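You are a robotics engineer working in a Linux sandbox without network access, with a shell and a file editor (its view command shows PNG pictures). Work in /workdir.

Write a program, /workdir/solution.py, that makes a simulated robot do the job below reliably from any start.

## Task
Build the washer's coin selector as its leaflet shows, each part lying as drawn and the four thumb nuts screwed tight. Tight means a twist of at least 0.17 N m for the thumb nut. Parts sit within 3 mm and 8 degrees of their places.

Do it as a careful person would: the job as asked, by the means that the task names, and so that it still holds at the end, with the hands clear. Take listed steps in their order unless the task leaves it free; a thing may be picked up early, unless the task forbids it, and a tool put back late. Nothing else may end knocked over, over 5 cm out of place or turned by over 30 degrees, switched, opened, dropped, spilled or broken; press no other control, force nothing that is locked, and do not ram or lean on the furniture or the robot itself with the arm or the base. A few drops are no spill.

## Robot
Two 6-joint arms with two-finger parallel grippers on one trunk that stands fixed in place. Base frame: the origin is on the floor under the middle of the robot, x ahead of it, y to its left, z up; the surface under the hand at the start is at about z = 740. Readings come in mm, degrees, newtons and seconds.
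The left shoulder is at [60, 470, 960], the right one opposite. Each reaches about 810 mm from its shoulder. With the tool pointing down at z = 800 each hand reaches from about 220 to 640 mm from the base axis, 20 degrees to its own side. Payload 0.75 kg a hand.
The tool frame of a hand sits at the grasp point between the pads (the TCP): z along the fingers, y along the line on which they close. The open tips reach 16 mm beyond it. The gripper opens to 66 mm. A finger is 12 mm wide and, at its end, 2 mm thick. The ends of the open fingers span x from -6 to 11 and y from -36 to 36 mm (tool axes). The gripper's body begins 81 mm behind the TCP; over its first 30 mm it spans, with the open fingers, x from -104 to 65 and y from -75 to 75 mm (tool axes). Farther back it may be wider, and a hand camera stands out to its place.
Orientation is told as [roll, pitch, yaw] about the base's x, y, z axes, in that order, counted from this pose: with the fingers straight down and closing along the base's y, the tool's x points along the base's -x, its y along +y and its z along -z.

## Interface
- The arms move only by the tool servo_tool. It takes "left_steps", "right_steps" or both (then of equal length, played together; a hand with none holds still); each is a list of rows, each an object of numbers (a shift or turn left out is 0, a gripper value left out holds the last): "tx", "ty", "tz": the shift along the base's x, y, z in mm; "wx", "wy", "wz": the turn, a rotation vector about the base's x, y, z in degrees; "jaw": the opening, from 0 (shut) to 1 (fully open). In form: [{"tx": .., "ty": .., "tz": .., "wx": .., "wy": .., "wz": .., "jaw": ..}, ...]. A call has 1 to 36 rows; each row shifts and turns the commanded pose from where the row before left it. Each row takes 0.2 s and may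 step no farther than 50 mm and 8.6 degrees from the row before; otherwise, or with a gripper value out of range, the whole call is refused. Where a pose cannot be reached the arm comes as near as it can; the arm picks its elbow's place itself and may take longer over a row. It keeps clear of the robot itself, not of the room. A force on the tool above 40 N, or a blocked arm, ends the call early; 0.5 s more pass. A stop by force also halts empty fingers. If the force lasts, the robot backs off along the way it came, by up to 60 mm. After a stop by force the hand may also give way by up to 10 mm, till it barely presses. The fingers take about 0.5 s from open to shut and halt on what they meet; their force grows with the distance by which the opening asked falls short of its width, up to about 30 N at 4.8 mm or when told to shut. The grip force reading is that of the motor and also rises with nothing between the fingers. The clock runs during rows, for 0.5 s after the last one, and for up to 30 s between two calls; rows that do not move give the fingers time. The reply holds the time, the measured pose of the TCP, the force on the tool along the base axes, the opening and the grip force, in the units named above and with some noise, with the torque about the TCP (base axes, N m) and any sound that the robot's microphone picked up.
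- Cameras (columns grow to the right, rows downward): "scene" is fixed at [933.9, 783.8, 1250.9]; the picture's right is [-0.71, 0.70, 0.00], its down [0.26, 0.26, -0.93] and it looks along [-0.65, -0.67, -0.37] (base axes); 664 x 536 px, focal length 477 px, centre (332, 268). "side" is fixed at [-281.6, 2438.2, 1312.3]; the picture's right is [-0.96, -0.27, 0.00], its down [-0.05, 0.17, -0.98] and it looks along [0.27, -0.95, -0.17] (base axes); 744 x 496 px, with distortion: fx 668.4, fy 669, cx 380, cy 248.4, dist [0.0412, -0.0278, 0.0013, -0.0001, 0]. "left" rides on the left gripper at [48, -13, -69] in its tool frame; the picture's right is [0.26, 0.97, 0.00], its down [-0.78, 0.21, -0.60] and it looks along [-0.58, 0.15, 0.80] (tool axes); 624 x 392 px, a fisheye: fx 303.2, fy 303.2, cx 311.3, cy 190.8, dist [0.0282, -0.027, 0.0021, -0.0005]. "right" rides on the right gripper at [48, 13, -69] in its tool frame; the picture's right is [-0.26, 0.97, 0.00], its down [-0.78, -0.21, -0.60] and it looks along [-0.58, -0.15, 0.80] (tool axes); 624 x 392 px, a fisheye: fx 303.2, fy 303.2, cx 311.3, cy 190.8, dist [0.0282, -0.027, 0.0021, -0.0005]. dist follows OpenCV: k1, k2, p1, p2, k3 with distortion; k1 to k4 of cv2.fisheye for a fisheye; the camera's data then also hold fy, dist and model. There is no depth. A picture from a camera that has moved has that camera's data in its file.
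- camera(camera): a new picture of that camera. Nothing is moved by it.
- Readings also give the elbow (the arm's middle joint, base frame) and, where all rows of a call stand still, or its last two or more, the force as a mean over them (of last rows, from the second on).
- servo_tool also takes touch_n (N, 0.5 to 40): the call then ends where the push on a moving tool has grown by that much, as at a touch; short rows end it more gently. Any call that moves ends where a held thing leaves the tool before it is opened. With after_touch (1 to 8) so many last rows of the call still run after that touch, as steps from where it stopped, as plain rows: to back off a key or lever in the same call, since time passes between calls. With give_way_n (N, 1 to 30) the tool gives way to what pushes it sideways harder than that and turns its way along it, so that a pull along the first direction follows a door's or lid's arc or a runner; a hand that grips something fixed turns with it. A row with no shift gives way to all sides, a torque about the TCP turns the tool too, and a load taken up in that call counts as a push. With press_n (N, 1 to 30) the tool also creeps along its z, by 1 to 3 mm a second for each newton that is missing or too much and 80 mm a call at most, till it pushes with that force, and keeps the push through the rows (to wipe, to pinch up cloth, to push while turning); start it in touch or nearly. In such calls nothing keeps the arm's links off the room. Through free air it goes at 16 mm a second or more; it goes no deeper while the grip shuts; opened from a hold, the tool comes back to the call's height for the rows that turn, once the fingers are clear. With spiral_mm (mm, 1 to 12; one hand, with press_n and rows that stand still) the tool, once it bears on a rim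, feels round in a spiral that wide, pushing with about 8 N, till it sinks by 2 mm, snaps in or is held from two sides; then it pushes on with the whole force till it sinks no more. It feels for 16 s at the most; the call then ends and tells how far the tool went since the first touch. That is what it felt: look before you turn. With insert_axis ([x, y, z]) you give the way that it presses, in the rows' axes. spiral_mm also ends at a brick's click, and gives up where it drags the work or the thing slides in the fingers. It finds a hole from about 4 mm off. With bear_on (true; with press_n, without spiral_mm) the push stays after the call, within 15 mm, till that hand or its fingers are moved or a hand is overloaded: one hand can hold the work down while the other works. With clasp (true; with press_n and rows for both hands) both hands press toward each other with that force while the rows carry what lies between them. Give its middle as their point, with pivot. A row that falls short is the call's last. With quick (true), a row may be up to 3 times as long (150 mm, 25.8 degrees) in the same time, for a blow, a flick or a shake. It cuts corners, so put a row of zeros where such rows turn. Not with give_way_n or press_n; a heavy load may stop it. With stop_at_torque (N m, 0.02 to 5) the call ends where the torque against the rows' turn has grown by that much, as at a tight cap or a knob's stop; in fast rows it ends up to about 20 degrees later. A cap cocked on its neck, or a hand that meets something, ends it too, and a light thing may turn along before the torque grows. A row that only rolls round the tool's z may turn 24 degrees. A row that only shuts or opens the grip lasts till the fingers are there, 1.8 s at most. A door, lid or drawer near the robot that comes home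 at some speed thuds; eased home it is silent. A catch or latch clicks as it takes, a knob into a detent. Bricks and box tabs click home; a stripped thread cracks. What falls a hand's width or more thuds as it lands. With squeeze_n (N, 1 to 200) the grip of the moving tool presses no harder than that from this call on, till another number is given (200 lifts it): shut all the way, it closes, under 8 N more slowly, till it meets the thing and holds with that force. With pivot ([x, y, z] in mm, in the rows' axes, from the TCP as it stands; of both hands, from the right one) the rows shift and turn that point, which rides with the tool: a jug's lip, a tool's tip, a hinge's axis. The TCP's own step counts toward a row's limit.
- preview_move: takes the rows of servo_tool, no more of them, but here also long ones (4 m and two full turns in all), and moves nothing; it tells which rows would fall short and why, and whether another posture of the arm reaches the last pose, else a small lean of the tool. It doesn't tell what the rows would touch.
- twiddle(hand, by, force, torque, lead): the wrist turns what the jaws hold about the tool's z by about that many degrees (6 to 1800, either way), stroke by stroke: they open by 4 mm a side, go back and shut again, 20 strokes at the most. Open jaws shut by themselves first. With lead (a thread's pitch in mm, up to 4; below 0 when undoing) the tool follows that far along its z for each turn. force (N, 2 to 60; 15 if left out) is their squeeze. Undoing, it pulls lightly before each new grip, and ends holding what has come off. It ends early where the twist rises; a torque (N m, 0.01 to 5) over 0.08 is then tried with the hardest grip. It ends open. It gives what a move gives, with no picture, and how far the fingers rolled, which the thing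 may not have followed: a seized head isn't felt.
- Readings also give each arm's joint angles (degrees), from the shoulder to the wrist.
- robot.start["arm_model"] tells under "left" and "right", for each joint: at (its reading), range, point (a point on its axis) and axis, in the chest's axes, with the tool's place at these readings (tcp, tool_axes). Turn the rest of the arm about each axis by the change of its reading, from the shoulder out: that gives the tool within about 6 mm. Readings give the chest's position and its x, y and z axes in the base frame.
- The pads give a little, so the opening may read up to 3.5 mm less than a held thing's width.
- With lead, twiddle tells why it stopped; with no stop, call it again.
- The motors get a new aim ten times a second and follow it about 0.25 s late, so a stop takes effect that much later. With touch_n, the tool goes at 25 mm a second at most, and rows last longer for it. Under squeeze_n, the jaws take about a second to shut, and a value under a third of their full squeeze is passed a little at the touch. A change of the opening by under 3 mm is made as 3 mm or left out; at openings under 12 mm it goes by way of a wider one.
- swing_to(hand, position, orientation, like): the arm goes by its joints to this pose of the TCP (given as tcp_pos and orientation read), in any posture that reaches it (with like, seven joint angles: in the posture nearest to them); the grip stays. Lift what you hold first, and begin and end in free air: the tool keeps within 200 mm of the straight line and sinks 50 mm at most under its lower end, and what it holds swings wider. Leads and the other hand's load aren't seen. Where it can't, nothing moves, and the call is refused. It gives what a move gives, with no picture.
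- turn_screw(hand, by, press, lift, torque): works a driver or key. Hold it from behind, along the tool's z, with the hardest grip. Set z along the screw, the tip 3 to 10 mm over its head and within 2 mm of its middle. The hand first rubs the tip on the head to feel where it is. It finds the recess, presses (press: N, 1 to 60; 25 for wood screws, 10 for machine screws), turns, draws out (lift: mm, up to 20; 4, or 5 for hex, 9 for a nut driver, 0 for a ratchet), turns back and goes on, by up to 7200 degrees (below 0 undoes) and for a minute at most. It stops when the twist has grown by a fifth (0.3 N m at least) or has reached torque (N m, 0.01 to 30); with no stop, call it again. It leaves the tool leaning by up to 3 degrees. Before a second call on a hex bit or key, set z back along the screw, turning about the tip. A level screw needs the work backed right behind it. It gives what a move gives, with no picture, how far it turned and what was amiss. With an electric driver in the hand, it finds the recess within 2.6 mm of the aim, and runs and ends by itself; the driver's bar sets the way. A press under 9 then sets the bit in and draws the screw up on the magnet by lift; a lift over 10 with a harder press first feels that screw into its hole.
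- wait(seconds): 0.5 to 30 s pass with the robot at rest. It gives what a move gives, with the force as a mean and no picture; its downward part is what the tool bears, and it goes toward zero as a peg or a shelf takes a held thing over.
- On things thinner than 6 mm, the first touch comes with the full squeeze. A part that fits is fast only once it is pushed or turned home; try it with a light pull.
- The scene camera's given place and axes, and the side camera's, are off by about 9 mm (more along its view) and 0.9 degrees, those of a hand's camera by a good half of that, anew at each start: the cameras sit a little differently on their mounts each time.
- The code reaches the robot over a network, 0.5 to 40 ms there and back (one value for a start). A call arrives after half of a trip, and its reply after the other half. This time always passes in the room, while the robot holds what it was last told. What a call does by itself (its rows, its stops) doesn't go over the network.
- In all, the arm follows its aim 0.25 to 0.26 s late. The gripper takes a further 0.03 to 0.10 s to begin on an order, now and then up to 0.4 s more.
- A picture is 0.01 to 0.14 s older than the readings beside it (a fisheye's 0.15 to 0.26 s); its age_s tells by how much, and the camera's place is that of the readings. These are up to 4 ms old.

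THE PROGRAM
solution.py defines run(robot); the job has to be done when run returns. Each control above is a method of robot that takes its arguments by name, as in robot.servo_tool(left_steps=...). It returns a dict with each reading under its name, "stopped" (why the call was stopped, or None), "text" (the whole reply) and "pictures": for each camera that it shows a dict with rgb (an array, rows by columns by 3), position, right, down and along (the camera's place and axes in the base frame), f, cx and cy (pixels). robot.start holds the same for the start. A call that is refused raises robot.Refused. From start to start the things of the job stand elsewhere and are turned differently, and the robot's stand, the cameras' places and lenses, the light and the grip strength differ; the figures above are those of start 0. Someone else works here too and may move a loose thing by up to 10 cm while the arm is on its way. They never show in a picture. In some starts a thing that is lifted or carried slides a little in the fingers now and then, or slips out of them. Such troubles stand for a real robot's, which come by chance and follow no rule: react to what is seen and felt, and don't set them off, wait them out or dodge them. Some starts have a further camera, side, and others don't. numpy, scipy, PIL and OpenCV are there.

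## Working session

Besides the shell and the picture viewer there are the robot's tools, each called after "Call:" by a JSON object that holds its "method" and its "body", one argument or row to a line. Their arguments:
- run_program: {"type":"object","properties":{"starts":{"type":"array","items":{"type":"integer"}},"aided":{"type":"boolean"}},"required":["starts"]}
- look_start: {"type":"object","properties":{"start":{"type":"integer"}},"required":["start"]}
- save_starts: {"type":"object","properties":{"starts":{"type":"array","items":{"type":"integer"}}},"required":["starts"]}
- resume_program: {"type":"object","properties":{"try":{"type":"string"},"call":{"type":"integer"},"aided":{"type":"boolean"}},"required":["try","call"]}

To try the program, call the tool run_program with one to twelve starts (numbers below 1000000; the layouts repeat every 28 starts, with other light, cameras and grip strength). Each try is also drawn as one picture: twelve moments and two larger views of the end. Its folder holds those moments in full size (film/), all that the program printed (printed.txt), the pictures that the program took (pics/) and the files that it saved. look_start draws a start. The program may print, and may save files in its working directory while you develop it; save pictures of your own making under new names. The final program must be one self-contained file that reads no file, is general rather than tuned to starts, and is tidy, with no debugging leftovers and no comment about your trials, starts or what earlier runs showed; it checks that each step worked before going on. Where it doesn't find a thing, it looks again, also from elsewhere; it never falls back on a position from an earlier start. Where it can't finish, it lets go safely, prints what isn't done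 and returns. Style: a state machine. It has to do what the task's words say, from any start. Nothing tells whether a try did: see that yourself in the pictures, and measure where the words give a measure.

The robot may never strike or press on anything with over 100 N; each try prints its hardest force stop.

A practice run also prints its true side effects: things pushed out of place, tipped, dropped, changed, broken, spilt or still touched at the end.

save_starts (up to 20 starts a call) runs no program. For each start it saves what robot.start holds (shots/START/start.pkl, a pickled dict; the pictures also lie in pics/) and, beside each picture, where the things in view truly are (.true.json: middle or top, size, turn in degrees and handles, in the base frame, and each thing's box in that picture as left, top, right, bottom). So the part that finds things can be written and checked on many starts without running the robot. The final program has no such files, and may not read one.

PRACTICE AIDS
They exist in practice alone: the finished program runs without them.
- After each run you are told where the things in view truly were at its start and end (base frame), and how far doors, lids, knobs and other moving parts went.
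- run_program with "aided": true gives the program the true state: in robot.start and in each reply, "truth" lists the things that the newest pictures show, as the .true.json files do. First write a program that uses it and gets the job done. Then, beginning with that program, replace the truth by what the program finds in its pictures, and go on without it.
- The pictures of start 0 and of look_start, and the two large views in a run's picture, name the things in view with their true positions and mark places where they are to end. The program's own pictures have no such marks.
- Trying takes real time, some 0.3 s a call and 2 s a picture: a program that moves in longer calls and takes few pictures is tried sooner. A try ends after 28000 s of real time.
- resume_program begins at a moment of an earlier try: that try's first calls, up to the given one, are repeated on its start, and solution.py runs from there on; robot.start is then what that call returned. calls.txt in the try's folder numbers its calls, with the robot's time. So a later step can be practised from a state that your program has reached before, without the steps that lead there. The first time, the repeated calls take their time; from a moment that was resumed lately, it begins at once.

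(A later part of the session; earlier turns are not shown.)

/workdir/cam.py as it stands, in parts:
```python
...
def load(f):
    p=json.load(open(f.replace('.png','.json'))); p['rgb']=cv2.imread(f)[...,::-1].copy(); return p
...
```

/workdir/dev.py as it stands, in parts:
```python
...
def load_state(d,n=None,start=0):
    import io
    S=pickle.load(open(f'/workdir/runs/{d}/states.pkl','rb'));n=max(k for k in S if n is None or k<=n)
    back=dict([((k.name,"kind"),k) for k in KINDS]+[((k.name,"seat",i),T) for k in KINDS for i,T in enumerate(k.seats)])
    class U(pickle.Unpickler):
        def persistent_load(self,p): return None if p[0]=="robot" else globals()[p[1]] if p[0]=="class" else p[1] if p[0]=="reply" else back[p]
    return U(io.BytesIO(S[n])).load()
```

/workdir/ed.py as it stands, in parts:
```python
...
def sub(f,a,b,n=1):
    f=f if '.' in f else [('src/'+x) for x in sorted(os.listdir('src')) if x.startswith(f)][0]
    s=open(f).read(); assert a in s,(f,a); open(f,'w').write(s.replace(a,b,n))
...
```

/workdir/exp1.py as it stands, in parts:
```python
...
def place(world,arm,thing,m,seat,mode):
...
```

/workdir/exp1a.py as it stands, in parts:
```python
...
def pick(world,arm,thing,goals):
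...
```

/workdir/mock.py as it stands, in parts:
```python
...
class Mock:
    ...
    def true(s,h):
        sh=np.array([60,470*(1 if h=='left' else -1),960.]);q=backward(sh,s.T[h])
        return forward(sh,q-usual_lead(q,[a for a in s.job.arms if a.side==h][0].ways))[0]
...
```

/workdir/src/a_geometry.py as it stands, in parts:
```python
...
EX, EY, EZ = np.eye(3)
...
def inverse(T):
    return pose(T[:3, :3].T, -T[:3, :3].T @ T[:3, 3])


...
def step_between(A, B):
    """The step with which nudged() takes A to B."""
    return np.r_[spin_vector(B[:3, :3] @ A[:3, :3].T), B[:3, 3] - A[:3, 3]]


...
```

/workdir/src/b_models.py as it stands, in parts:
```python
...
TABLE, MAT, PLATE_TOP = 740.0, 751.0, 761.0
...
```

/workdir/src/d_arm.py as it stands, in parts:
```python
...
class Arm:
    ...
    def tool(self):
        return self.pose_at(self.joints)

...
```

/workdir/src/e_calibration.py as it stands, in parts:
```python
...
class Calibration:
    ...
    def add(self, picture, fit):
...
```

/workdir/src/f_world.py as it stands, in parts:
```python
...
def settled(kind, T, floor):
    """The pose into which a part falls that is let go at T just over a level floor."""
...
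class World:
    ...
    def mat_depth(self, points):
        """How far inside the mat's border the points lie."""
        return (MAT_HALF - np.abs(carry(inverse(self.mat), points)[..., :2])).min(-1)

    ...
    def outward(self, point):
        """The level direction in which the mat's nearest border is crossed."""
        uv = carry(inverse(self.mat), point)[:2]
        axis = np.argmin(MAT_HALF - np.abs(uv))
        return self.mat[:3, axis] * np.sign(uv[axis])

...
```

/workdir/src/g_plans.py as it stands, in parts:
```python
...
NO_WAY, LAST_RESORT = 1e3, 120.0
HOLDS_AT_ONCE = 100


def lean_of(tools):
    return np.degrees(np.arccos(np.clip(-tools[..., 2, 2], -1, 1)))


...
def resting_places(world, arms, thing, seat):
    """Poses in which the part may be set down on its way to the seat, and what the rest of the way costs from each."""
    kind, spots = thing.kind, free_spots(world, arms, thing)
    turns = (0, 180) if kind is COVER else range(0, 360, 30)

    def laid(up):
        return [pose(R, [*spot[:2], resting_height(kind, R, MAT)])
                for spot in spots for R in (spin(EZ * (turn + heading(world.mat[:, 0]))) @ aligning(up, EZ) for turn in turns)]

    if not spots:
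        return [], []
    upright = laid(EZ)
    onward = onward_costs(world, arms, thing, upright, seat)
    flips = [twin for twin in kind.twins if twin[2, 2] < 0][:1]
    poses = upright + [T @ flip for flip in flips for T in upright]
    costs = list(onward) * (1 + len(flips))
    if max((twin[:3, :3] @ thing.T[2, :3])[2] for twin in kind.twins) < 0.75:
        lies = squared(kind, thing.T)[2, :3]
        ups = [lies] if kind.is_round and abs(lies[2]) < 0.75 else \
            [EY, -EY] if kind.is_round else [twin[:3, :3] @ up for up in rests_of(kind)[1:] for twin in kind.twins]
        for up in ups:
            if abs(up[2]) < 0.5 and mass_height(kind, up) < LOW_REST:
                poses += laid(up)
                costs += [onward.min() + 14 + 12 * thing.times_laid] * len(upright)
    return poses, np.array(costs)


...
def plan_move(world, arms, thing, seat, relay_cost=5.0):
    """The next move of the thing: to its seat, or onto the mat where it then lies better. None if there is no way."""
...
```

```bash
cd /workdir && cat src/f_world.py src/h_finding.py
```

```text
# ------------------------------------------------------------------------------------------------ what is where

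class Thing:
    """A part at the pose T. `seat` is its pose on the plate once it has been fitted there. A nut stands `height` over
    its seat until it is screwed down."""

    def __init__(self, kind, T, score=0.0, seat=None):
        self.kind, self.T, self.score, self.seat = kind, T, score, seat
        self.height, self.is_tight = kind.short_of_seat, False
        self.failed_holds, self.times_laid = [], 0


class Load:
    """A part in the fingers, at the pose T in the tool's frame. `anchor` is that pose as the grip left it."""

    def __init__(self, thing, grip, T):
        self.thing, self.grip, self.T, self.anchor = thing, grip, T, T

    @property
    def corners(self):
        return carry(self.T, self.thing.kind.shape.corners if self.thing.kind is not COVER else body_cloud(COVER)[::3])


@lru_cache(maxsize=None)
def cloud_of(shape_or_solid):
    """Points all over a shape, for finding how near the gripper comes to it."""
    solids = getattr(shape_or_solid, "solids", [shape_or_solid])
    rims = [solid.edges[:, :3] for solid in solids]
    return np.vstack(rims + [(rim[::2] + solid.middle) / 2 + (rim[::2] - solid.middle) * EZ / 2 for rim, solid in zip(rims, solids)])


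def sheet_cloud(width, depth, z):
    return np.stack(np.meshgrid(np.linspace(-width / 2, width / 2, 25), np.linspace(-depth / 2, depth / 2, 18), [z]), -1).reshape(-1, 3)


PLATE_CLOUD = np.vstack([cloud_of(solid) for solid in PLATE_SOLIDS])
COVER_SHEET = sheet_cloud(194, 134, -7.0)


def body_cloud(kind):
    return np.r_[cloud_of(kind.shape), COVER_SHEET] if kind is COVER else cloud_of(kind.shape)


@lru_cache(maxsize=None)
def mass_centre(kind):
    volumes = [ConvexHull(solid.corners).volume for solid in kind.shape.solids]
    return np.average([solid.corners.mean(0) for solid in kind.shape.solids], axis=0, weights=volumes)


def mass_height(kind, ups):
    """How high the centre of mass lies over a level floor when these directions of the part point up."""
    return (ups @ (mass_centre(kind) - kind.shape.corners).T).max(-1)


# A part is not expected to lie with its centre of mass higher than this.
LOW_REST = 13.0


def same_rest(kind, a, b):
    if kind.is_round:
        return any(abs((twin[:3, :3] @ a)[2] - b[2]) < 0.3 for twin in kind.twins)
    return any(angle(twin[:3, :3] @ a, b) < 20 for twin in kind.twins)


@lru_cache(maxsize=None)
def rests_of(kind):
    """The directions in the part that point up when it rests on a level floor, beginning with upright."""
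    rests = [EZ]
    if kind in (COVER, ANVIL):
        return rests + [EY] * (kind is ANVIL)
    around = np.array([spin(EZ * turn) @ [0.1, 0, 1] for turn in range(0, 360, 30)])
    faces = -Solid(kind.shape.corners).planes[:, :3]
    for up in unit(faces[np.argsort(mass_height(kind, faces))]):
        stable = (mass_height(kind, unit(around @ aligning(EZ, up).T)) > mass_height(kind, up)).all()
        if stable and not any(same_rest(kind, up, rest) for rest in rests):
            rests.append(up)
    return rests


def attitudes(kind, up, step):
    """The different turns, about `step` degrees apart, of a part that rests with this direction up."""
    if kind.is_round and abs(up[2]) > 0.9:
        return [aligning(up, EZ)]
    twofold = any(angle(twin[:3, :3] @ up, up) < 1 or kind.is_round for twin in kind.twins[1:])
    span = 180 if twofold else 360
    return [spin(EZ * turn) @ aligning(up, EZ) for turn in np.linspace(0, span, round(span / step), endpoint=False)]


def resting_height(kind, R, floor):
    return floor + (kind.half_height if kind is COVER else -(kind.shape.corners @ R[2]).min())


def nearest_twin(kind, T, like):
    """Among the poses in which the part looks as it does at T, the one that is turned most like `like`."""
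    twins = [T @ twin for twin in kind.twins]
    if kind.is_round:
        twins = [pose(aligning(like[:3, 2], twin[:3, 2]) @ like[:3, :3], T[:3, 3]) for twin in twins]
    return min(twins, key=lambda twin: np.linalg.norm(step_between(like, twin)[:3]))


def pinched(kind, grip, T):
    """The part's pose in the tool's frame after the pads have squared and centred it, from the pose T before."""
    across, middle = T[:3, :3] @ grip.across, carry(T, grip.middle)
    by_flank = kind.is_round and abs(grip.across[2]) < 0.5
    R = aligning(T[:3, 2], T[:3, 2] * [1, 0, 1]) if by_flank else aligning(across, EY * np.sign(across[1]))
    return pose(R @ T[:3, :3], R @ (T[:3, 3] - middle) + middle * [1, 0, 1])


def settled(kind, T, floor):
    """The pose into which a part falls that is let go at T just over a level floor."""
    if kind.is_round:
        ups = [EZ, -EZ, unit(T[2, :3] * [1, 1, 0])]
    else:
        ups = [twin[:3, :3] @ up for up in rests_of(kind) for twin in kind.twins]
    R = aligning(T[:3, :3] @ max(ups, key=lambda up: up @ T[2, :3]), EZ) @ T[:3, :3]
    return pose(R, [*T[:2, 3], resting_height(kind, R, floor)])


def levelled(kind, T):
    """T, with its tilt set right if the part lies nearly as it would on a level floor."""
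    rest = settled(kind, T, 0.0)
    return pose(rest[:3, :3], T[:3, 3]) if np.linalg.norm(step_between(T, rest)[:3]) < 4.5 else T


class World:
    def __init__(self, calibration):
        self.calibration, self.things = calibration, []
        self.mat, self.leaflet = None, None

    @property
    def plate(self):
        return self.calibration.plate

    def pose_of(self, thing):
        return thing.T if thing.seat is None else self.plate @ thing.seat

    def missing(self, kind):
        return len(kind.seats) - sum(thing.kind is kind for thing in self.things)

    def open_seats(self, kind):
        return [seat for seat in kind.seats if not any(thing.seat is seat for thing in self.things)]

    def loose(self, kind):
        return [thing for thing in self.things if thing.kind is kind and thing.seat is None]

    def slack_nuts(self):
        return [thing for thing in self.things if thing.kind is NUT and thing.seat is not None and not thing.is_tight]

    def uncovered(self):
        """The parts that are not under the cover."""
        is_open = bool(self.open_seats(COVER))
        return [thing for thing in self.things if is_open or thing.seat is None or thing.kind in (COVER, NUT)]

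    def when_due(self, thing):
        """The world as it will be when this part's turn has come."""
        later, kinds = copy.copy(self), KINDS[:KINDS.index(thing.kind) + 1]
        later.things = [other for other in self.things if other is thing or other.kind not in kinds]
        later.things += [Thing(kind, None, seat=seat) for kind in kinds for seat in kind.seats]
        return later

    def explains(self, place, within=10.0):
        """Whether a known part lies at this place. A missing cover may lie on top of the fitted ones."""
        clouds = (carry(self.pose_of(thing), body_cloud(thing.kind) if thing.seat is None else cloud_of(thing.kind.shape))
                  for thing in self.uncovered() if thing.seat is None or not self.missing(COVER))
        return any(np.linalg.norm(cloud[:, :2] - place[:2], axis=1).min() < within for cloud in clouds)

    def mat_depth(self, points):
        """How far inside the mat's border the points lie."""
        return (MAT_HALF - np.abs(carry(inverse(self.mat), points)[..., :2])).min(-1)

    def plate_depth(self, points):
        return (np.array([97, 67]) - np.abs(carry(inverse(self.plate), points)[..., :2])).min(-1)

    def outward(self, point):
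        """The level direction in which the mat's nearest border is crossed."""
        uv = carry(inverse(self.mat), point)[:2]
        axis = np.argmin(MAT_HALF - np.abs(uv))
        return self.mat[:3, axis] * np.sign(uv[axis])

    def floor(self, points, margin=0.0):
        top = PLATE_TOP + COVER_TOP * (not self.open_seats(COVER))
        return np.where(self.plate_depth(points) > -margin, top, np.where(self.mat_depth(points) > -margin, MAT, TABLE))

    def walls(self):
        """The tall things before and behind the mat, as (shape, pose)."""
        return [(BEAM, np.eye(4)), (BASKET, self.mat)] + ([] if self.leaflet is None else [(LEAFLET, self.leaflet)])

    def wall_gap(self, points):
        return min(shape.distance(carry(inverse(T), points)).min() for shape, T in self.walls())

    def cloud(self, without=None):
        """Points on everything low."""
        parts = [carry(self.plate, PLATE_CLOUD), carry(self.mat, cloud_of(BATTENS))]
        parts += [carry(self.pose_of(thing), body_cloud(thing.kind)) for thing in self.things if thing is not without]
        return np.vstack(parts)

    def fitted_blockers(self, plate, without=None):
        """The fitted parts on a plate at this pose, as Picture takes things that may hide others."""
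        return [(thing.kind.shape, plate @ thing.seat, 0.6) for thing in self.things
                if thing.seat is not None and thing is not without]

    def blockers(self, without=None):
        return [] if self.mat is None else [(MAT_SLAB, self.mat, 0.0)] + self.fitted_blockers(self.plate, without)


# ------------------------------------------------------------------------------------------------ finding things

def green_picture(picture):
    """The picture with nothing in it but the borders of green areas."""
    green = np.clip(greenness(picture.smooth) / 0.08, -1, 1)[..., None] * np.full(3, 60.0) + 128
    return Picture({**picture.data, "rgb": np.uint8(green)}, picture.camera, picture.blockers)


def find_mat(plate, pictures):
    """The mat's pose, from pictures that show all of it. It is looked for round the plate."""
    views, prior = [green_picture(picture) for picture in pictures], stiffness([0.02, 0.02, 2], [15, 15, 0.1])
    guesses = (plate @ pose(t=(0, v, MAT - PLATE_TOP)) for v in (-70, -35, 0))
    best = max((fit_pose(MAT_GREEN, views, guess, prior, (24, 16, 10, 6, 4)) for guess in guesses), key=lambda fit: fit.score)
    note("mat", best.score, (inverse(plate) @ best.T)[:3, 3], heading((inverse(plate) @ best.T)[:, 0]))  #D
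    return best.T if best.score > 0.2 else None


def find_leaflet(mat, pictures):
    """The pose of the leaflet on its easel behind the mat, or None."""
    guesses = [mat @ pose(spin(turn * EZ) @ spin(LEAFLET_SLOPE * EX), (u, 235, -7))
               for u in range(-200, 201, 40) for turn in (-5, 0, 5)]
    prior = stiffness([0.1, 0.1, 4], [20, 20, 0.5])
    best = max((fit_pose(LEAFLET, pictures, guess, prior, (28, 16, 8, 4, 2)) for guess in guesses), key=lambda fit: fit.score)
    note("leaflet", best.score, (inverse(mat) @ best.T)[:3, 3], heading((inverse(mat) @ best.T)[:, 0]))  #D
    return best.T if best.score > 0.25 else None


CELL = 1.5
BENCH_US, BENCH_VS = np.arange(-560, 560, CELL), np.arange(-203, 275, CELL)


def colour_gap(rgb, ground):
    """How much colours differ from a ground colour, in hue and in brightness; 1 is a clear difference."""
    ratio = np.log((rgb + 25) / (ground + 25.0))
    light = ratio.mean(-1, keepdims=True)
    return np.linalg.norm(ratio - light, axis=-1) / 0.12, np.abs(light[..., 0]) / 0.35


def oddness(rgb, on_green):
    """From 0 to 1: how much each colour of a top view differs from its surroundings, unless it runs on in a line."""
    image = np.uint8(np.clip(rgb, 0, 255))
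    grounds = [cv2.medianBlur(image, 35)]
    for axis in (0, 1):
        index = np.clip(np.arange(0, image.shape[axis], 3) + np.arange(-56, 57, 7)[:, None], 0, image.shape[axis] - 1)
        grounds.append(cv2.resize(np.median(np.take(image, index, axis), axis), image.shape[1::-1]))
    odd = np.min([np.hypot(*colour_gap(rgb, ground)) for ground in grounds], axis=0)
    if on_green.sum() > 2000:
        unlike_mat = 1.3 * colour_gap(rgb, np.median(rgb[on_green], axis=0))[0]
        odd = np.where(on_green, np.maximum(np.minimum(odd, unlike_mat), np.minimum(unlike_mat, 1 - greenness(rgb) / 0.04)), odd)
    return odd ** 4 / (1 + odd ** 4)


def odd_map(world, pictures, with_plate):
    """The bench's grid of points, and how odd they look in the pictures that show them best."""
    points = level_grid(shifted(world.mat, 3 * EZ), BENCH_US, BENCH_VS)
    on_plate = world.plate_depth(points) > 0
    points[on_plate, 2] = world.floor(points[on_plate]) + (7 if with_plate else 0)
    green = (world.mat_depth(points) > 10) & ~on_plate
    total, weights = np.zeros(green.shape), np.full(green.shape, 1e-9)
    fixed = [(shape, T, 3.0) for shape, T in world.walls()] + [(BATTENS, world.mat, 3.0), (PLATE_BLOCK, world.plate, 4.0)]
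    for picture in pictures:
        foot = carry(inverse(world.mat), picture.eye)
        window = np.ix_(np.abs(BENCH_US - foot[0]) < 240, np.abs(BENCH_VS - foot[1]) < 280)
        rgb, seen = top_view(picture.placed(picture.camera, picture.blockers + fixed), points[window])
        weight = seen * (200 / np.linalg.norm(points[window] - picture.eye, axis=2)) ** 8
        total[window] += oddness(rgb, seen & green[window]) * weight
        weights[window] += weight
    return points, total / weights * (weights > 0.003)


def odd_places(points, odd):
    """The middles of the odd patches, the oddest first."""
    solid = cv2.morphologyEx(cv2.GaussianBlur(odd, (0, 0), 1.5), cv2.MORPH_OPEN, np.ones((4, 4)))
    places = []
    while solid.max() > 0.22 and len(places) < 60:
        peak = np.unravel_index(solid.argmax(), solid.shape)
        labels = cv2.connectedComponents(np.uint8(solid > 0.5 * solid[peak]))[1]
        patch = (labels == labels[peak]) & (np.linalg.norm(points - points[peak], axis=2) < 70)
        places.append(points[patch].mean(0))
        solid[cv2.dilate(np.uint8(patch), np.ones((7, 7))) > 0] = 0
    return places


def along_ray(picture, T, z):
    """T, slid along the camera's line of sight to the height z."""
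    way = T[:3, 3] - picture.eye
    return pose(T[:3, :3], picture.eye + way * (z - picture.eye[2]) / way[2])


def supports(world, kind, place, upright):
    """The floors that a part at this place may rest on, each with a tilt that an edge under it may give it."""
    level = np.eye(3)
    if kind is COVER:
        return [(floor, level) for floor in ((PLATE_TOP + 16, PLATE_TOP + STUD_TOP - 2) if world.plate_depth(place) > 0 else (MAT + 14, MAT))]
    depth, hinge_line = world.mat_depth(place), np.cross(EZ, world.outward(place))
    found = [(MAT, level)] * int(depth > -9) + [(TABLE, level)] * int(depth < 3)
    if upright and -kind.shape.reach - 3 < depth < 8:
        found += [(TABLE, spin(hinge_line * tilt)) for tilt in (16, 30)]
    depth = world.plate_depth(place)
    if depth > -kind.shape.reach:
        top = float(world.floor(place, kind.shape.reach))
        tilts = [spin(spin(EZ * turn) @ EX * 22) for turn in range(0, 360, 60)]
        found = found * int(depth < 3) + [(top, level)] + [(top if depth > 0 else MAT, tilt) for tilt in tilts]
    return found


def candidates(world, kind, picture, place, span_mm, rests):
    """Poses of a part of this kind near the place that match the picture, the best first, as (score, pose)."""
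    span = int(span_mm * picture.focal[0] / np.linalg.norm(place - picture.eye))
    found = []
    for up in rests:
        for floor, tilt in supports(world, kind, place, up[2] > 0.99):
            for R in attitudes(kind, up, min(15, 190 / kind.shape.reach)):
                z = resting_height(kind, tilt @ R, floor)
                score, T = picture.best_shift(kind.shape, along_ray(picture, pose(tilt @ R, place), z), span)
                found.append((score, along_ray(picture, T, z)))
    return sorted(found, key=lambda entry: -entry[0])


def lying_prior(world, kind, T):
    """How far a part's pose may be from one that is guessed from its support."""
    at_edge = abs(world.mat_depth(T[:3, 3]) + kind.shape.reach / 2) < kind.shape.reach / 2 + 8
    if at_edge or world.plate_depth(T[:3, 3]) > -kind.shape.reach and kind is not COVER:
        return stiffness([5, 5, 8], [10, 10, 2])
    return stiffness([0.6, 0.6, 8], [10, 10, 1.2])


def refit(world, kind, picture, T, span_mm):
    """Fits the part to a picture, from a pose that may be off sideways by span_mm."""
    span = int(span_mm * picture.focal[0] / np.linalg.norm(T[:3, 3] - picture.eye))
    T = along_ray(picture, picture.best_shift(kind.shape, T, span)[1], T[2, 3])
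    fits = [fit_pose(kind.shape, [picture], T @ like, lying_prior(world, kind, T), (4, 3, 2)) for like in kind.lookalikes]
    return max(fits, key=lambda fit: fit.score)


def best_views(pictures, place, count):
    """The pictures that show the place and its surroundings from nearest."""
    around = np.r_[place[:2], max(place[2], MAT + 3)] + 14 * np.array([0 * EX, EX, -EX, EY, -EY])
    clear = [picture for picture in pictures if picture.shows(around).all()]
    return sorted(clear, key=lambda picture: np.linalg.norm(picture.eye - place))[:count]


def tinted(tint, colours):
    """The share of the colours that have the tint. Those that glare may have paled count less."""
    hue, saturation, value = cv2.cvtColor(np.float32(colours).reshape(1, -1, 3) / 255, cv2.COLOR_RGB2HSV)[0].T
    hue, saturation_fits, value_fits = ((x >= low) & (x <= high + 0.01)
                                        for x, (low, high) in zip(((hue + 90) % 360 - 90, saturation, value), tint))
    hue |= saturation < 0.13
    paled = (value > 0.6) & (saturation < 0.5) & (hue & (value < 0.85) if tint in (DARK, WHITE, STEEL) else hue | (value > 0.97))
    return float(np.maximum(hue & saturation_fits & value_fits, 0.45 * paled).mean())


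def likeness(kind, picture, fit):
    """From 0 to 1: how much what the picture shows at the fitted pose looks like such a part."""
    inner = carry(fit.T, np.vstack([(cloud_of(solid)[::3] - solid.middle) * 0.7 + solid.middle for solid in kind.shape.solids]))
    inner = inner[picture.shows(inner) & (inner[:, 2] > fit.T[2, 3] + 3 if kind.shape.is_polished else True)]
    if len(inner) < 5:
        return 0.0
    share = tinted(kind.tint, picture.colours(picture.project(inner)))
    if kind is SWITCH:
        button = picture.project(carry(fit.T, (cloud_of(kind.shape.solids[1]) - [-8, 8, 0]) * 0.6 + [-8, 8.5, 0]))
        share = min(share, 0.45) + min(tinted(RED, picture.colours(button)), 0.3) / 2
    shows_faint_collar = kind is NUT and fit.T[2, 2] < -0.5
    return (fit.score + fit.weakest) / 2 * min(1.0, 0.4 + share) * (1.13 if shows_faint_collar else 1.0)


def recognise(world, kind, views, place, span_mm=14):
    """The likeliest part of this kind near the place."""
    def best_among(rests):
        best = Thing(kind, pose(t=place))
        for _, T in candidates(world, kind, views[0], place, span_mm, rests)[:4]:
            fit = refit(world, kind, views[0], T, 1)
            score = likeness(kind, views[0], fit)
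            best = Thing(kind, fit.T, score) if score > best.score else best
        others = [likeness(kind, view, refit(world, kind, view, best.T, 8)) for view in views[1:]]
        best.score = np.mean(sorted([best.score, *others])[-2:])
        return best

    upright = best_among([EZ])
    tipped = [up for up in rests_of(kind)[1:] if mass_height(kind, up) < LOW_REST]
    if not tipped or upright.score > 0.62 and world.mat_depth(place) > 10:
        return upright
    other = best_among(tipped)
    other.score -= 0.06
    return max(upright, other, key=lambda thing: thing.score)


def find_again(world, thing, picture):
    """The part near its known pose. That pose is preferred to other ways of lying which look much the same."""
    def near(T, handicap=0.0):
        fit = refit(world, thing.kind, picture, T, 12)
        return Thing(thing.kind, fit.T, likeness(thing.kind, picture, fit) - handicap)

    same = max([near(thing.T)] + [near(thing.T @ over, 0.03) for over in thing.kind.turnovers], key=lambda found: found.score)
    if same.score > 0.62:
        return same
    other = recognise(world, thing.kind, [picture], thing.T[:3, 3])
    return other if other.score > same.score + 0.07 else same


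def find_at_seat(world, thing, pictures):
    """A fitted part, from pictures that are told in the plate's frame: in its seat, hanging over it, cocked on its
    pocket's rim or on some of the studs, or upside down."""
    kind, seat = thing.kind, thing.seat
    others = world.fitted_blockers(np.eye(4), without=thing) + [(POCKETS, np.eye(4), 2.0)]
    views = [picture.placed(picture.camera, picture.blockers + others) for picture in pictures]
    rises = {0.0, kind.short_of_seat or 4.0, kind.catch}
    starts, prior = [(shifted(seat, rise * EZ), 0.04 * (rise <= kind.short_of_seat)) for rise in rises], stiffness(3, 2.5)
    if kind.catch == POCKET_TOP:
        cocked = (turned(seat, spin(EZ * turn) @ EX * 14, seat[:3, 3] - 3 * EZ) for turn in range(0, 360, 45))
        starts, prior = starts + [(shifted(T, 2 * EZ), 0.0) for T in cocked], stiffness(1, 0.6)
    if kind is COVER:
        hanging = shifted(seat, (kind.catch - 2) * EZ)
        starts += [(along_ray(view, view.best_shift(kind.shape, hanging, 40)[1], hanging[2, 3]), 0.0) for view in views]
        for u, v in STUDS + [(83, 0), (-83, 0), (0, 53), (0, -53)]:
            tilt = np.degrees((kind.catch - 2) / 2 / np.hypot(u, v))
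            starts.append((turned(seat, tilt * unit(np.cross(EZ, [u, v, 0])), seat[:3, 3] + [u, v, -11]), 0.0))
    starts += [(T @ over, 0.0) for T, _ in starts for over in kind.turnovers]
    finds = []
    for start, bonus in starts:
        fit = fit_pose(kind.shape, views, start, prior, (5, 3, 2))
        share = np.median([likeness(kind, view, Fit(fit.T, 1.0, 1.0)) for view in views])
        finds.append(Thing(kind, fit.T, fit.score * share + bonus))
    return max(finds, key=lambda found: found.score)


def is_home(thing, found):
    step = step_between(thing.seat, found.T)
    return (found.score > 0.3 and np.linalg.norm(step[:3]) < 7 and np.linalg.norm(step[3:5]) < 2.8
            and -4 < step[5] < 2.3 + (0 if thing.is_tight else thing.kind.short_of_seat))


def overlap(world, a, b, gap=0.0):
    """Whether two parts come nearer to each other than the gap."""
    A, B = world.pose_of(a), world.pose_of(b)
    return np.linalg.norm(A[:3, 3] - B[:3, 3]) < a.kind.shape.reach + b.kind.shape.reach + gap and \
        a.kind.shape.distance(carry(inverse(A) @ B, cloud_of(b.kind.shape))).min() < gap


# The anvil's plain outline is matched by many things, and the clear cover's faint one is never matched well.
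ALLOWANCES = {ANVIL: -0.08, COVER: 0.08}


def take_stock(world, pictures, near=None, with_plate=False):
    """Adds the missing parts that the pictures show to the world. Returns the finds that are too doubtful for that."""
    def accept(things, least):
        for thing in sorted(things, key=lambda thing: -thing.score):
            if (thing.score > least and world.missing(thing.kind) and not world.explains(thing.T[:3, 3], 5)
                    and not any(overlap(world, thing, other, -1.0) for other in world.things)):
                world.things.append(thing)
                note("  found", thing.kind.name, thing.score, thing.T[:3, 3], "tilt", angle(thing.T[:3, 2], EZ))  #D

    places = [place for place in odd_places(*odd_map(world, pictures, with_plate)) if world.wall_gap(place) > 4]
    if near is not None:
        places = [place for place in places if 8 < np.linalg.norm(place - near) < 40] + [near]
    finds, disc = [], level_grid(np.eye(4), *[np.arange(-10, 11, 2.0)] * 2)
    for place in places:
        views = best_views(pictures, place, 3)
        if views and not world.explains(place):
            kinds = [kind for kind in KINDS if world.missing(kind)
                     and max(tinted(kind.tint, view.colours(view.project(place + disc))) for view in views) > 0.12]
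            things = [recognise(world, kind, views, place) for kind in kinds]
            things = [thing for thing in things if world.wall_gap(thing.T[:3, 3]) > 4]
            for thing in things:
                thing.score += ALLOWANCES.get(thing.kind, 0.0)
            accept(things, 0.72)
            finds += things
    note("  finds", *[f"{t.kind.name} {t.score:.2f} {t.T[:2, 3].round()};" for t in sorted(finds, key=lambda t: -t.score) if t not in world.things][:8])  #D
    accept(finds, 0.6 if near is None else 0.45)
    return [thing for thing in finds if thing.score > 0.25 and thing not in world.things]
```

```bash
cd /workdir && python3 -c "
import json
j=json.load(open('shots/7/pics/000_scene.true.json'))
print(type(j), list(j)[:5] if isinstance(j,dict) else len(j))
s=json.dumps(j)
import re
i=s.find('parting wedge');print(s[i-50:i+500])
i=s.find('long coin');print(s[i-50:i+500])
"; cat truth_tab.py | head -30; cat runs/036_start35/printed.txt | head
```

```text
<class 'dict'> ['time_s', 'things']
, 765.0], "box": [440, 325, 457, 332]}, {"name": "parting wedge", "centre": [636.0, 141.0, 746.0], "size": [26.0, 24.0, 14.0], "yaw": -69.0, "tilt": 90, "foot_top_z": [729.0, 763.0]}, {"name": "brake magnet", "centre": [420.0, -205.0, 758.0], "size": [16.0, 16.0, 14.0], "yaw": 129.0, "tilt": 0, "foot_top_z": [751.0, 765.0]}, {"name": "gauge roller", "centre": [385.0, -295.0, 758.0], "size": [18.0, 18.0, 14.0], "yaw": -17.0, "tilt": 0, "foot_top_z": [751.0, 765.0], "box": [454, 337, 461, 344]}, {"name": "bounce anvil", "centre": [543.0, -325.0, 

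import json,glob,pickle,sys,numpy as np
for s in range(28):
    try: st=pickle.load(open(f'shots/{s}/start.pkl','rb'))
    except: continue
    T={}
    for f in glob.glob(f'shots/{s}/pics/*.true.json'):
        for t in json.load(open(f))['things']:
            T[(t['name'],tuple(t['centre']))]=t
    print('==',s,'chest',st['chest position'],st['chest axes'][0],'scene',st['pictures']['scene']['position'],list(st['pictures']), st['pictures']['left']['rgb'].shape, st['pictures']['left']['f'],st['pictures']['left'].get('model'), st['left_tcp_pos'],st['right_tcp_pos'])
    print('  ','; '.join(f"{k[0].split()[-1] if 'ramp' not in k[0] else k[0].split()[0]} {int(k[1][0])},{int(k[1][1])},{int(k[1][2])} y{int(t['yaw'])}"+(f" T{t['tilt']}" if t['tilt'] else '') for k,t in sorted(T.items())))
The coin selector is built.
MB 304 calls 1411 real 3791 cpu 123
```

```bash
cd /workdir && cat dev.py | head -60; cat mock.py; ls runs | tr '\n' ' ' | tail -c 1500
```

```text
"""exec the sources into this namespace + drawing helpers"""
import glob as _g, pickle, json, time, sys, glob
from scipy.optimize import least_squares
for _f in sorted(_g.glob('/workdir/src/*.py')): exec(compile(open(_f).read(),_f,'exec'))
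np.set_printoptions(precision=2,suppress=True,linewidth=200)
def save(f,im): cv2.imwrite(f,np.ascontiguousarray(im[...,::-1]))
def loadpic(f):
    p=json.load(open(f.replace('.png','.json'))); p['rgb']=cv2.imread(f)[...,::-1].copy(); return p
def camT(p): return pose(Rotation.from_matrix(np.array([p['right'],p['down'],p['along']]).T).as_matrix(),p['position'])
def overlay(pic,items,z=2,crop=None,size=None,text=None,r=1.0):
    if crop is not None:
        (u,v),half=crop;z=size/(2*half);o=np.array([u-half,v-half])
        im=cv2.warpAffine(pic.rgb,np.array([[z,0,-o[0]*z],[0,z,-o[1]*z]]),(size,size),flags=cv2.INTER_CUBIC)
    else:
        o=np.array([-.5+.5/z]*2);im=cv2.resize(pic.rgb,None,fx=z,fy=z,interpolation=cv2.INTER_CUBIC)
    for shape,T in items:
        _,px,_,sil=pic.trace(shape,T)
        for p,s in zip(px,sil): cv2.circle(im,tuple(int(a) for a in (p-o)*z*16),int(16*r),(255,0,255) if s else (0,255,255),-1,cv2.LINE_AA,4)
    im=np.ascontiguousarray(im[::-1,::-1])
    if text:
        for i,l in enumerate(text.split('\n')): cv2.putText(im,l,(3,13+14*i),0,.45,(0,0,0),3);cv2.putText(im,l,(3,13+14*i),0,.45,(255,255,255),1)
    return im
def sheet(ims,cols,f='/workdir/pics/m1.png'):
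    ims=list(ims);ims+=[ims[0]*0]*(-len(ims)%cols);save(f,np.vstack([np.hstack(ims[i:i+cols]) for i in range(0,len(ims),cols)]))
def note(*a): print(*[f"{x:.2f}" if isinstance(x,(float,np.floating)) else x for x in a])
def keep(*a,**k): pass
class Run:
    def __init__(s,d):
        s.log=pickle.load(open(d+'/log.pkl','rb'));s.calls={e[1]:e for e in s.log if e[0]!='keep'};s.keeps=[e for e in s.log if e[0]=='keep']
    def data(s,n):
        p=dict(s.calls[n][3]['pic']);p['rgb']=cv2.imdecode(p['rgb'],1);return p
    def picture(s,k):
        p=Picture(s.data(k[3]),k[4],[(fingers(round(k[6])),k[5],1.)]);p.tool=k[5];p.opening=k[6];p.data=s.data(k[3]);return p
    def items(s,k): return [(PLATE if n=='plate' else [q for q in KINDS if q.name==n][0].shape,T) for n,T in k[7]]
class Still:
    def __init__(s,n): s.start=pickle.load(open(f'/workdir/shots/{n}/start.pkl','rb'))
def checkpoint(*a): pass
def load_state(d,n=None,start=0):
    import io
    S=pickle.load(open(f'/workdir/runs/{d}/states.pkl','rb'));n=max(k for k in S if n is None or k<=n)
    back=dict([((k.name,"kind"),k) for k in KINDS]+[((k.name,"seat",i),T) for k in KINDS for i,T in enumerate(k.seats)])
    class U(pickle.Unpickler):
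        def persistent_load(self,p): return None if p[0]=="robot" else globals()[p[1]] if p[0]=="class" else p[1] if p[0]=="reply" else back[p]
    return U(io.BytesIO(S[n])).load()
"""logic test: perfect arm, faked fits, random troubles"""
import t8,sys,random
from t8 import *
import dev
G=dev.__dict__
class Mock:
    class Refused(Exception): pass
    def __init__(s,n):
        s.start=Still(n).start;s.T={h:reading_pose(s.start,h) for h in('left','right')};s.w=dict(left=66.,right=66.);s.n=0;s.turn={}
    def true(s,h):
        sh=np.array([60,470*(1 if h=='left' else -1),960.]);q=backward(sh,s.T[h])
        return forward(sh,q-usual_lead(q,[a for a in s.job.arms if a.side==h][0].ways))[0]
    def reply(s,stopped=None):
        s.n+=1;r=dict(stopped=stopped,text='')
        for h in s.T:
            T=s.true(h);r.update({h+'_tcp_pos':T[:3,3],h+'_orientation':Rotation.from_matrix(T[:3,:3]@TOOL_DOWN).as_euler('xyz',degrees=True),h+'_grip_width':s.w[h],h+'_finger_force':20,h+'_joint angles':[0]*7,h+'_force':[0,0,0],h+'_wrist_torque':T[:3,2]*-(.35 if s.job.thing and s.job.thing.height<.2 else .06)})
        return r
    def swing_to(s,hand,position,orientation,like):
        s.T[hand]=pose(Rotation.from_euler('xyz',orientation,degrees=True).as_matrix()@TOOL_DOWN,position);return s.reply()
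    def servo_tool(s,**k):
        h='left' if 'left_steps' in k else 'right';j=s.job
        for row in k[h+'_steps']:
            st=np.array([row.get(a,0.) for a in Arm.ROW_KEYS]);assert np.linalg.norm(st[3:])<=50 and np.linalg.norm(st[:3])<=24;s.T[h]=nudged(s.T[h],st)
            if 'jaw' in row: s.w[h]=row['jaw']*66 or (23.5 if j.thing.seat is not None else j.move.hold.grip.width)
        if random.random()<P/10 and j.arm.load: s.w[h]=0
        return s.reply('force' if random.random()<P/40 or k.get('stop_at_torque')==.12 and j.thing.height<.3 else None)
    def camera(s,camera):
        a=[a for a in s.job.arms if a.side==camera][0];C=s.true(camera)@a.given_mount;s.n+=1
        return dict(pictures={camera:{**s.start['pictures'][camera],'position':C[:3,3],'right':C[:3,0],'down':C[:3,1],'along':C[:3,2]}})
P=float(sys.argv[1])
def fake(shape,pics,T,weights,spans=(),expected=None):
    T=T if expected is None else expected
    return Fit(T,.8 if random.random()>P else .1,.8,100,np.eye(6)*.01)
G['fit_pose']=fake;Picture.best_shift=lambda s,shape,T,span:(.8,T);G['likeness']=lambda k,p,f:f.score;time.sleep=lambda t:0
G['search_plate']=lambda p,g,*a:fake(0,0,job.world.plate,0);G['guess_plate']=lambda p:(1,job.world.plate)
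def stock(w,pics,near=None,with_plate=False):
    odd_map(w,pics,with_plate)
    for k in KINDS:
        if w.missing(k): sp=free_spots(w,job.arms,Thing(k,np.eye(4)))[0];w.things.append(Thing(k,pose(spin(-90*EZ),sp+EZ*k.half_height),.8))
    return []
G['take_stock']=stock
lines=[];G['note']=lambda *a:lines.append(' '.join(str(x) for x in a))
for n in map(int,sys.argv[2:]):
    random.seed(n);r=Mock(n);job=r.job=Job(r);w,_=full(n);w.calibration.arms=job.arms;job.world=w;w.calibration.add=lambda *a:0;job.arm=job.arms[0];t0=time.time()
    stock(w,[]);stock(w,[]);job.run(job.choose);print(n,r.n,round(time.time()-t0),Counter(l.split()[1] for l in lines if l[:2] in('==','! ')));lines.clear()
002_start1 004_start0 005_start4 006_start4 007_start4 008_start22 008_start4 008_start6 009_start4 010_start25 011_start25 012_start23 012_start25 013_start25 014_start23 015_start25 016_start25 017_start0 017_start1 017_start14 017_start18 017_start2 017_start22 017_start4 017_start9 018_start13 018_start16 019_start13 019_start16 019_start27 020_start13 020_start16 020_start19 020_start27 020_start5 021_start27 022_start27 023_start27 024_start27 025_start27 026_start27 027_start27 028_start10 028_start16 028_start19 028_start27 028_start5 028_start6 029_start27 030_start1 030_start12 030_start14 030_start17 030_start2 030_start21 030_start24 030_start4 031_start0 031_start5 032_start0 032_start11 032_start15 032_start22 032_start3 032_start7 032_start8 032_start9 033_start12 033_start14 033_start17 033_start2 033_start24 033_start4 033_start7 033_start8 034_start12 034_start14 034_start17 034_start18 034_start2 034_start20 034_start23 034_start24 035_start23 036_start28 036_start29 036_start31 036_start32 036_start33 036_start34 036_start35 036_start36 036_start37 036_start38 036_start53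 036_start54 
```

```bash
cd /workdir && cat > t65.py <<'E'
"""tipped parts at the survey: where does their z point, relative to outward; and trace the identity"""
from dev import *
for d in sys.argv[1:]:
    S=pickle.load(open(f'runs/{d}/states.pkl','rb'));ks=sorted(S)
    seen=set()
    for n in ks[:8]:
        try: job,name=load_state(d,n)
        except Exception as e: print(d,e);break
        w=job.world
        for t in w.things:
            if abs(t.T[2,2])<.75 and t.seat is None and t.kind.name not in seen:
                seen.add(t.kind.name);print(d,n,t.kind.name,t.T[:3,3].round(),'z',t.T[:3,2],'outward',w.outward(t.T[:3,3]).round(1),'dot',round(t.T[:3,2]@w.outward(t.T[:3,3]),2),'depth',round(float(w.mat_depth(t.T[:3,3]))))
E
python3 t65.py 036_start29 036_start31 036_start32 036_start35 036_start36 036_start37 034_start2 034_start14 034_start17 032_start11 032_start22
cat > t66.py <<'E'
from dev import *
d,kn,a,b=sys.argv[1],sys.argv[2],int(sys.argv[3]),int(sys.argv[4])
S=pickle.load(open(f'runs/{d}/states.pkl','rb'))
for n in sorted(S):
    if a<=n<=b:
        job,name=load_state(d,n)
        for t in job.world.things:
            if t.kind.name==kn:
                T=job.arm.tool@job.arm.load.T if job.arm.load and job.arm.load.thing is t else t.T
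                print(n,name,T[:3,3].round(),'x',T[:3,0],'z',T[:3,2])
E
python3 t66.py 036_start35 wedge 370 442
```

```text
036_start29 75 cradle [ 627. -166.  750.] z [0.99 0.1  0.  ] outward [ 1. -0. -0.] dot 0.99 depth -14
036_start31 79 short ramp [ 508. -511.  748.] z [0.1  1.   0.02] outward [-0. -1. -0.] dot -1.0 depth -8
036_start32 75 spacer [398. 562. 749.] z [ 0.04 -1.    0.03] outward [0. 1. 0.] dot -1.0 depth -15
036_start35 71 wedge [640. 133. 745.] z [-0.93 -0.36 -0.  ] outward [ 1. -0.  0.] dot -0.93 depth -17
036_start36 71 spacer [447. 514. 748.] z [-0.01 -1.   -0.07] outward [-0.  1.  0.] dot -1.0 depth -11
036_start37 71 roller [ 636. -304.  749.] z [-1.   -0.05 -0.08] outward [ 1. -0.  0.] dot -1.0 depth -15
034_start2 71 wedge [ 639. -130.  745.] z [-1.    0.04 -0.  ] outward [ 1. -0.  0.] dot -1.0 depth -20
034_start14 75 lever [ 628. -433.  748.] z [-1.    0.01 -0.03] outward [ 1. -0.  0.] dot -1.0 depth -14
034_start14 89 spacer [390. 408. 756.] z [ 0.04 -1.    0.07] outward [ 0.  1. -0.] dot -1.0 depth -10
034_start17 71 spacer [420. 510. 748.] z [ 0.02 -1.   -0.07] outward [-0.  1.  0.] dot -1.0 depth -12
034_start17 75 switch [ 634. -169.  747.] z [ 1.   -0.02  0.02] outward [1. 0. 0.] dot 1.0 depth -22
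032_start11 71 cradle [637. 125. 751.] z [0.91 0.41 0.01] outward [1. 0. 0.] dot 0.91 depth -22
032_start22 71 spacer [388. 312. 747.] z [ 0.01 -1.    0.01] outward [ 0.  1. -0.] dot -1.0 depth -13
032_start22 75 lever [ 624. -477.  749.] z [-0.99  0.14 -0.04] outward [ 1. -0.  0.] dot -0.99 depth -13
372 approach [640. 133. 745.] x [-0.17  0.45 -0.88] z [-0.93 -0.36 -0.  ]
375 line_up [640. 132. 745.] x [-0.17  0.45 -0.88] z [-0.93 -0.36  0.  ]
380 grasp [640. 132. 745.] x [-0.17  0.45 -0.88] z [-0.94 -0.35 -0.  ]
384 set_down [640. 134. 771.] x [-0.17  0.44 -0.88] z [-0.93 -0.36  0.  ]
391 approach [354. 438. 758.] x [ 0.86 -0.5   0.  ] z [ 0.  0. -1.]
393 approach [361. 434. 757.] x [ 0.39  0.27 -0.88] z [-0.56  0.83 -0.  ]
395 line_up [361. 434. 756.] x [ 0.4   0.27 -0.88] z [-0.56  0.83  0.  ]
400 grasp [361. 434. 757.] x [ 0.4   0.27 -0.88] z [-0.56  0.83  0.  ]
404 set_down [360. 435. 786.] x [ 0.39  0.27 -0.88] z [-0.55  0.83  0.01]
411 approach [353. 438. 758.] x [-1.    0.01 -0.  ] z [0. 0. 1.]
413 line_up [359. 440. 758.] x [-1. -0. -0.] z [-0. -0.  1.]
421 grasp [359. 440. 758.] x [-1. -0. -0.] z [-0.  0.  1.]
425 carry [358. 442. 787.] x [-1.   -0.   -0.02] z [-0.02 -0.    1.  ]
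427 insert [439.  43. 787.] x [-0.02 -1.    0.02] z [-0.01  0.02  1.  ]
435 put_home [441.  44. 768.] x [-0.02 -1.   -0.02] z [-0.01 -0.02  1.  ]
439 check [359. 440. 758.] x [-1. -0. -0.] z [-0.  0.  1.]
442 approach [359. 440. 758.] x [-1. -0. -0.] z [-0.  0.  1.]
```

```bash
cd /workdir && cat ed.py && cat > t67.py <<'E'
"""chain of moves for tipped parts, from real states"""
from dev import *
import dev
dev.note=lambda *a:0
CASES=[('036_start31','short ramp'),('036_start32','spacer'),('036_start35','wedge'),('036_start36','spacer'),('036_start37','roller'),('034_start2','wedge'),('034_start14','lever'),('034_start14','spacer'),('034_start17','spacer'),('032_start22','spacer'),('032_start22','lever'),('036_start29','cradle'),('032_start11','cradle'),('034_start17','switch')]
sel=[int(a) for a in sys.argv[1:]] or range(len(CASES))
for d,kn in [CASES[i] for i in sel]:
    S=pickle.load(open(f'runs/{d}/states.pkl','rb'))
    for n in sorted(S):
        job,name=load_state(d,n)
        if name=='approach' and job.thing.kind.name==kn and abs(job.thing.T[2,2])<.75: break
    else: print(d,kn,'none');continue
    w,t,seat=job.world,job.thing,job.seat
    t.T=max((t.T@tw for tw in t.kind.twins),key=lambda T:T[:3,2]@w.outward(T[:3,3]))
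    out=[];t0=time.time()
    for k in range(5):
        m=plan_move(w,job.arms,t,seat,5.*(1+k))
        if not m: out.append('NO');break
        part=m.place.tool@inverse(m.hold.tool)
        T=part if m.to_seat else settled(t.kind,part,MAT)
        out.append(f"{m.arm.side[0]} c{m.cost:.0f}(h{m.hold.cost:.0f},p{m.pick.cost:.0f}) {lean_of(m.pick.tool):.0f}/{lean_of(m.place.tool):.0f} slant{np.linalg.norm(step_between(part,T)[:3]):.0f} -> {'SEAT' if m.to_seat else T[:2,3].round()} z{T[2,2]:.0f}")
        if m.to_seat: break
        t.T=T;t.times_laid+=1
    print(d,n,kn,' | '.join(out),f'{time.time()-t0:.0f}s',flush=True)
E
(python3 t67.py 0 1 2 3 4 5 6 > t67a.out &  python3 t67.py 7 8 9 10 11 12 13 > t67b.out; wait); cat t67a.out t67b.out
```

```text
import os;os.chdir('/workdir')
def sub(f,a,b,n=1):
    f=f if '.' in f else [('src/'+x) for x in sorted(os.listdir('src')) if x.startswith(f)][0]
    s=open(f).read(); assert a in s,(f,a); open(f,'w').write(s.replace(a,b,n))
def between(f,a,b,new):
    """replace from the start of a up to (not including) b"""
    f=f if '.' in f else [('src/'+x) for x in sorted(os.listdir('src')) if x.startswith(f)][0]
    s=open(f).read(); i=s.index(a); j=s.index(b,i+len(a)) if b else len(s); open(f,'w').write(s[:i]+new+s[j:])
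036_start31 116 short ramp r c14(h1,p1) 25/40 slant24 -> [ 355. -342.] z-1 | r c0(h0,p0) 0/0 slant0 -> SEAT z-1 2s
036_start32 481 spacer l c12(h0,p3) 35/41 slant12 -> [344.   7.] z-1 | l c0(h0,p0) 0/0 slant0 -> SEAT z-1 1s
036_start35 372 wedge l c25(h0,p4) 35/52 slant38 -> [353. 436.] z1 | l c2(h2,p0) 0/0 slant0 -> SEAT z1 1s
036_start36 399 spacer l c12(h0,p3) 35/39 slant12 -> [330. 202.] z1 | l c0(h0,p0) 0/0 slant0 -> SEAT z1 3s
036_start37 75 roller r c17(h0,p3) 25/46 slant24 -> [ 336. -102.] z-1 | l c2(h0,p1) 20/20 slant0 -> SEAT z-1 3s
034_start2 250 wedge r c34(h0,p14) 28/52 slant38 -> [335.   8.] z1 | l c2(h2,p0) 0/0 slant0 -> SEAT z1 4s
034_start14 316 lever r c30(h14,p1) 25/42 slant24 -> [353.  59.] z-1 | l c3(h2,p0) 10/10 slant0 -> SEAT z-1 46s
034_start14 524 spacer l c13(h0,p3) 35/39 slant12 -> [404. 308.] z-1 | l c2(h0,p1) 20/20 slant0 -> SEAT z-1 3s
034_start17 571 spacer l c12(h0,p3) 40/34 slant12 -> [337. -12.] z1 | r c0(h0,p0) 0/0 slant0 -> SEAT z1 3sTraceback (most recent call last):
  File "/workdir/t67.py", line 17, in <module>
    m=plan_move(w,job.arms,t,seat,5.*(1+k))
  File "/workdir/src/g_plans.py", line 318, in plan_move
    return plan_relay(world, arms, thing, relay_cost, direct.cost if direct else LAST_RESORT, seat) or direct
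           ~~~~~~~~~~^^^^^^^^^^^^^^^^^^^^^^^^^^^^^^^^^^^^^^^^^^^^^^^^^^^^^^^^^^^^^^^^^^^^^^^^^^^^^^
  File "/workdir/src/g_plans.py", line 299, in plan_relay
    poses, costs = resting_places(world, arms, thing, world.open_seats(thing.kind)[0] if seat is None else seat)
                   ~~~~~~~~~~~~~~^^^^^^^^^^^^^^^^^^^^^^^^^^^^^^^^^^^^^^^^^^^^^^^^^^^^^^^^^^^^^^^^^^^^^^^^^^^^^^^
  File "/workdir/src/g_plans.py", line 292, in resting_places
    costs += [onward.min() + 14 + 12 * thing.times_laid] * len(upright)
                                       ^^^^^^^^^^^^^^^^
AttributeError: 'Thing' object has no attribute 'times_laid'
```

```bash
cd /workdir && cat > e4.py <<'E'
from ed import *
sub('g','''    costs = list(onward) * (1 + len(flips))
    if max(''','''    costs = list(onward) + list(onward + UPENDING * (abs(thing.T[2, 2]) < 0.75)) * len(flips)
    if max(''')
sub('g','''HOLDS_AT_ONCE = 100
''','''HOLDS_AT_ONCE = 100
# What it costs to stand a toppled part on its head, where that looks the same as on its foot.
UPENDING = 30.0
''')
sub('h','''                world.things.append(thing)
''','''                world.things.append(thing)
                thing.T = world.likeliest_twin(thing.kind, thing.T)
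''')
sub('f','''    def floor(self, points''','''    def likeliest_twin(self, kind, T):
        """Among the poses that look like T, one with the top up, or outward as after toppling off the mat."""
        return max((T @ twin for twin in kind.twins), key=lambda twin: twin[:3, 2] @ (EZ + self.outward(T[:3, 3]) / 2))

    def floor(self, points''')
sub('t67.py','''    t.T=max((t.T@tw for tw in t.kind.twins),key=lambda T:T[:3,2]@w.outward(T[:3,3]))''','''    t.T=w.likeliest_twin(t.kind,t.T);t.times_laid=0''')
E
python3 e4.py; (python3 t67.py 0 1 2 3 4 5 6 > t67a.out &  python3 t67.py 7 8 9 10 11 12 13 > t67b.out; wait); cat t67a.out t67b.out
```

```text
036_start31 116 short ramp r c15(h2,p2) 30/37 slant24 -> [ 355. -342.] z1 | r c0(h0,p0) 0/0 slant0 -> SEAT z1 2s
036_start32 481 spacer l c13(h0,p3) 40/40 slant12 -> [375. 257.] z1 | l c0(h0,p0) 0/0 slant0 -> SEAT z1 2s
036_start35 372 wedge l c25(h0,p4) 35/52 slant38 -> [353. 436.] z1 | l c2(h2,p0) 0/0 slant0 -> SEAT z1 1s
036_start36 399 spacer l c12(h0,p3) 35/39 slant12 -> [330. 202.] z1 | l c0(h0,p0) 0/0 slant0 -> SEAT z1 2s
036_start37 75 roller r c25(h0,p3) 20/20 slant5 -> [ 346. -122.] z-0 | r c19(h0,p3) 35/31 slant24 -> [ 336. -102.] z1 | l c2(h0,p1) 20/20 slant0 -> SEAT z1 7s
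034_start2 250 wedge r c34(h0,p14) 28/52 slant38 -> [335.   8.] z1 | l c2(h2,p0) 0/0 slant0 -> SEAT z1 4s
034_start14 316 lever r c38(h14,p1) 23/10 slant12 -> [ 371. -251.] z0 | r c26(h0,p0) 10/52 slant38 -> [373. 109.] z1 | l c3(h2,p0) 10/10 slant0 -> SEAT z1 64s
034_start14 524 spacer l c15(h0,p3) 40/42 slant12 -> [342.   9.] z1 | l c2(h0,p1) 20/20 slant0 -> SEAT z1 3s
034_start17 571 spacer l c12(h0,p3) 40/34 slant12 -> [337. -12.] z1 | r c0(h0,p0) 0/0 slant0 -> SEAT z1 3s
032_start22 495 spacer l c13(h0,p4) 45/33 slant12 -> [339.   9.] z1 | r c0(h0,p0) 0/0 slant0 -> SEAT z1 2s
032_start22 358 lever r c39(h14,p3) 23/9 slant12 -> [ 436. -412.] z-0 | r c25(h0,p0) 15/52 slant38 -> [ 436. -412.] z1 | r c2(h2,p0) 0/0 slant0 -> SEAT z1 72s
036_start29 335 cradle r c28(h1,p6) 20/10 slant12 -> [ 427. -371.] z-0 | r c23(h1,p5) 30/48 slant12 -> [ 348. -222.] z1 | r c2(h1,p0) 10/10 slant0 -> SEAT z1 3s
032_start11 728 cradle l c24(h2,p3) 35/52 slant38 -> [341.  63.] z1 | l c1(h1,p0) 0/0 slant0 -> SEAT z1 2s
034_start17 330 switch r c23(h0,p2) 22/9 slant12 -> [ 437. -341.] z0 | r c18(h0,p2) 31/36 slant24 -> [ 437. -342.] z1 | r c1(h0,p0) 5/5 slant0 -> SEAT z1 1s
```

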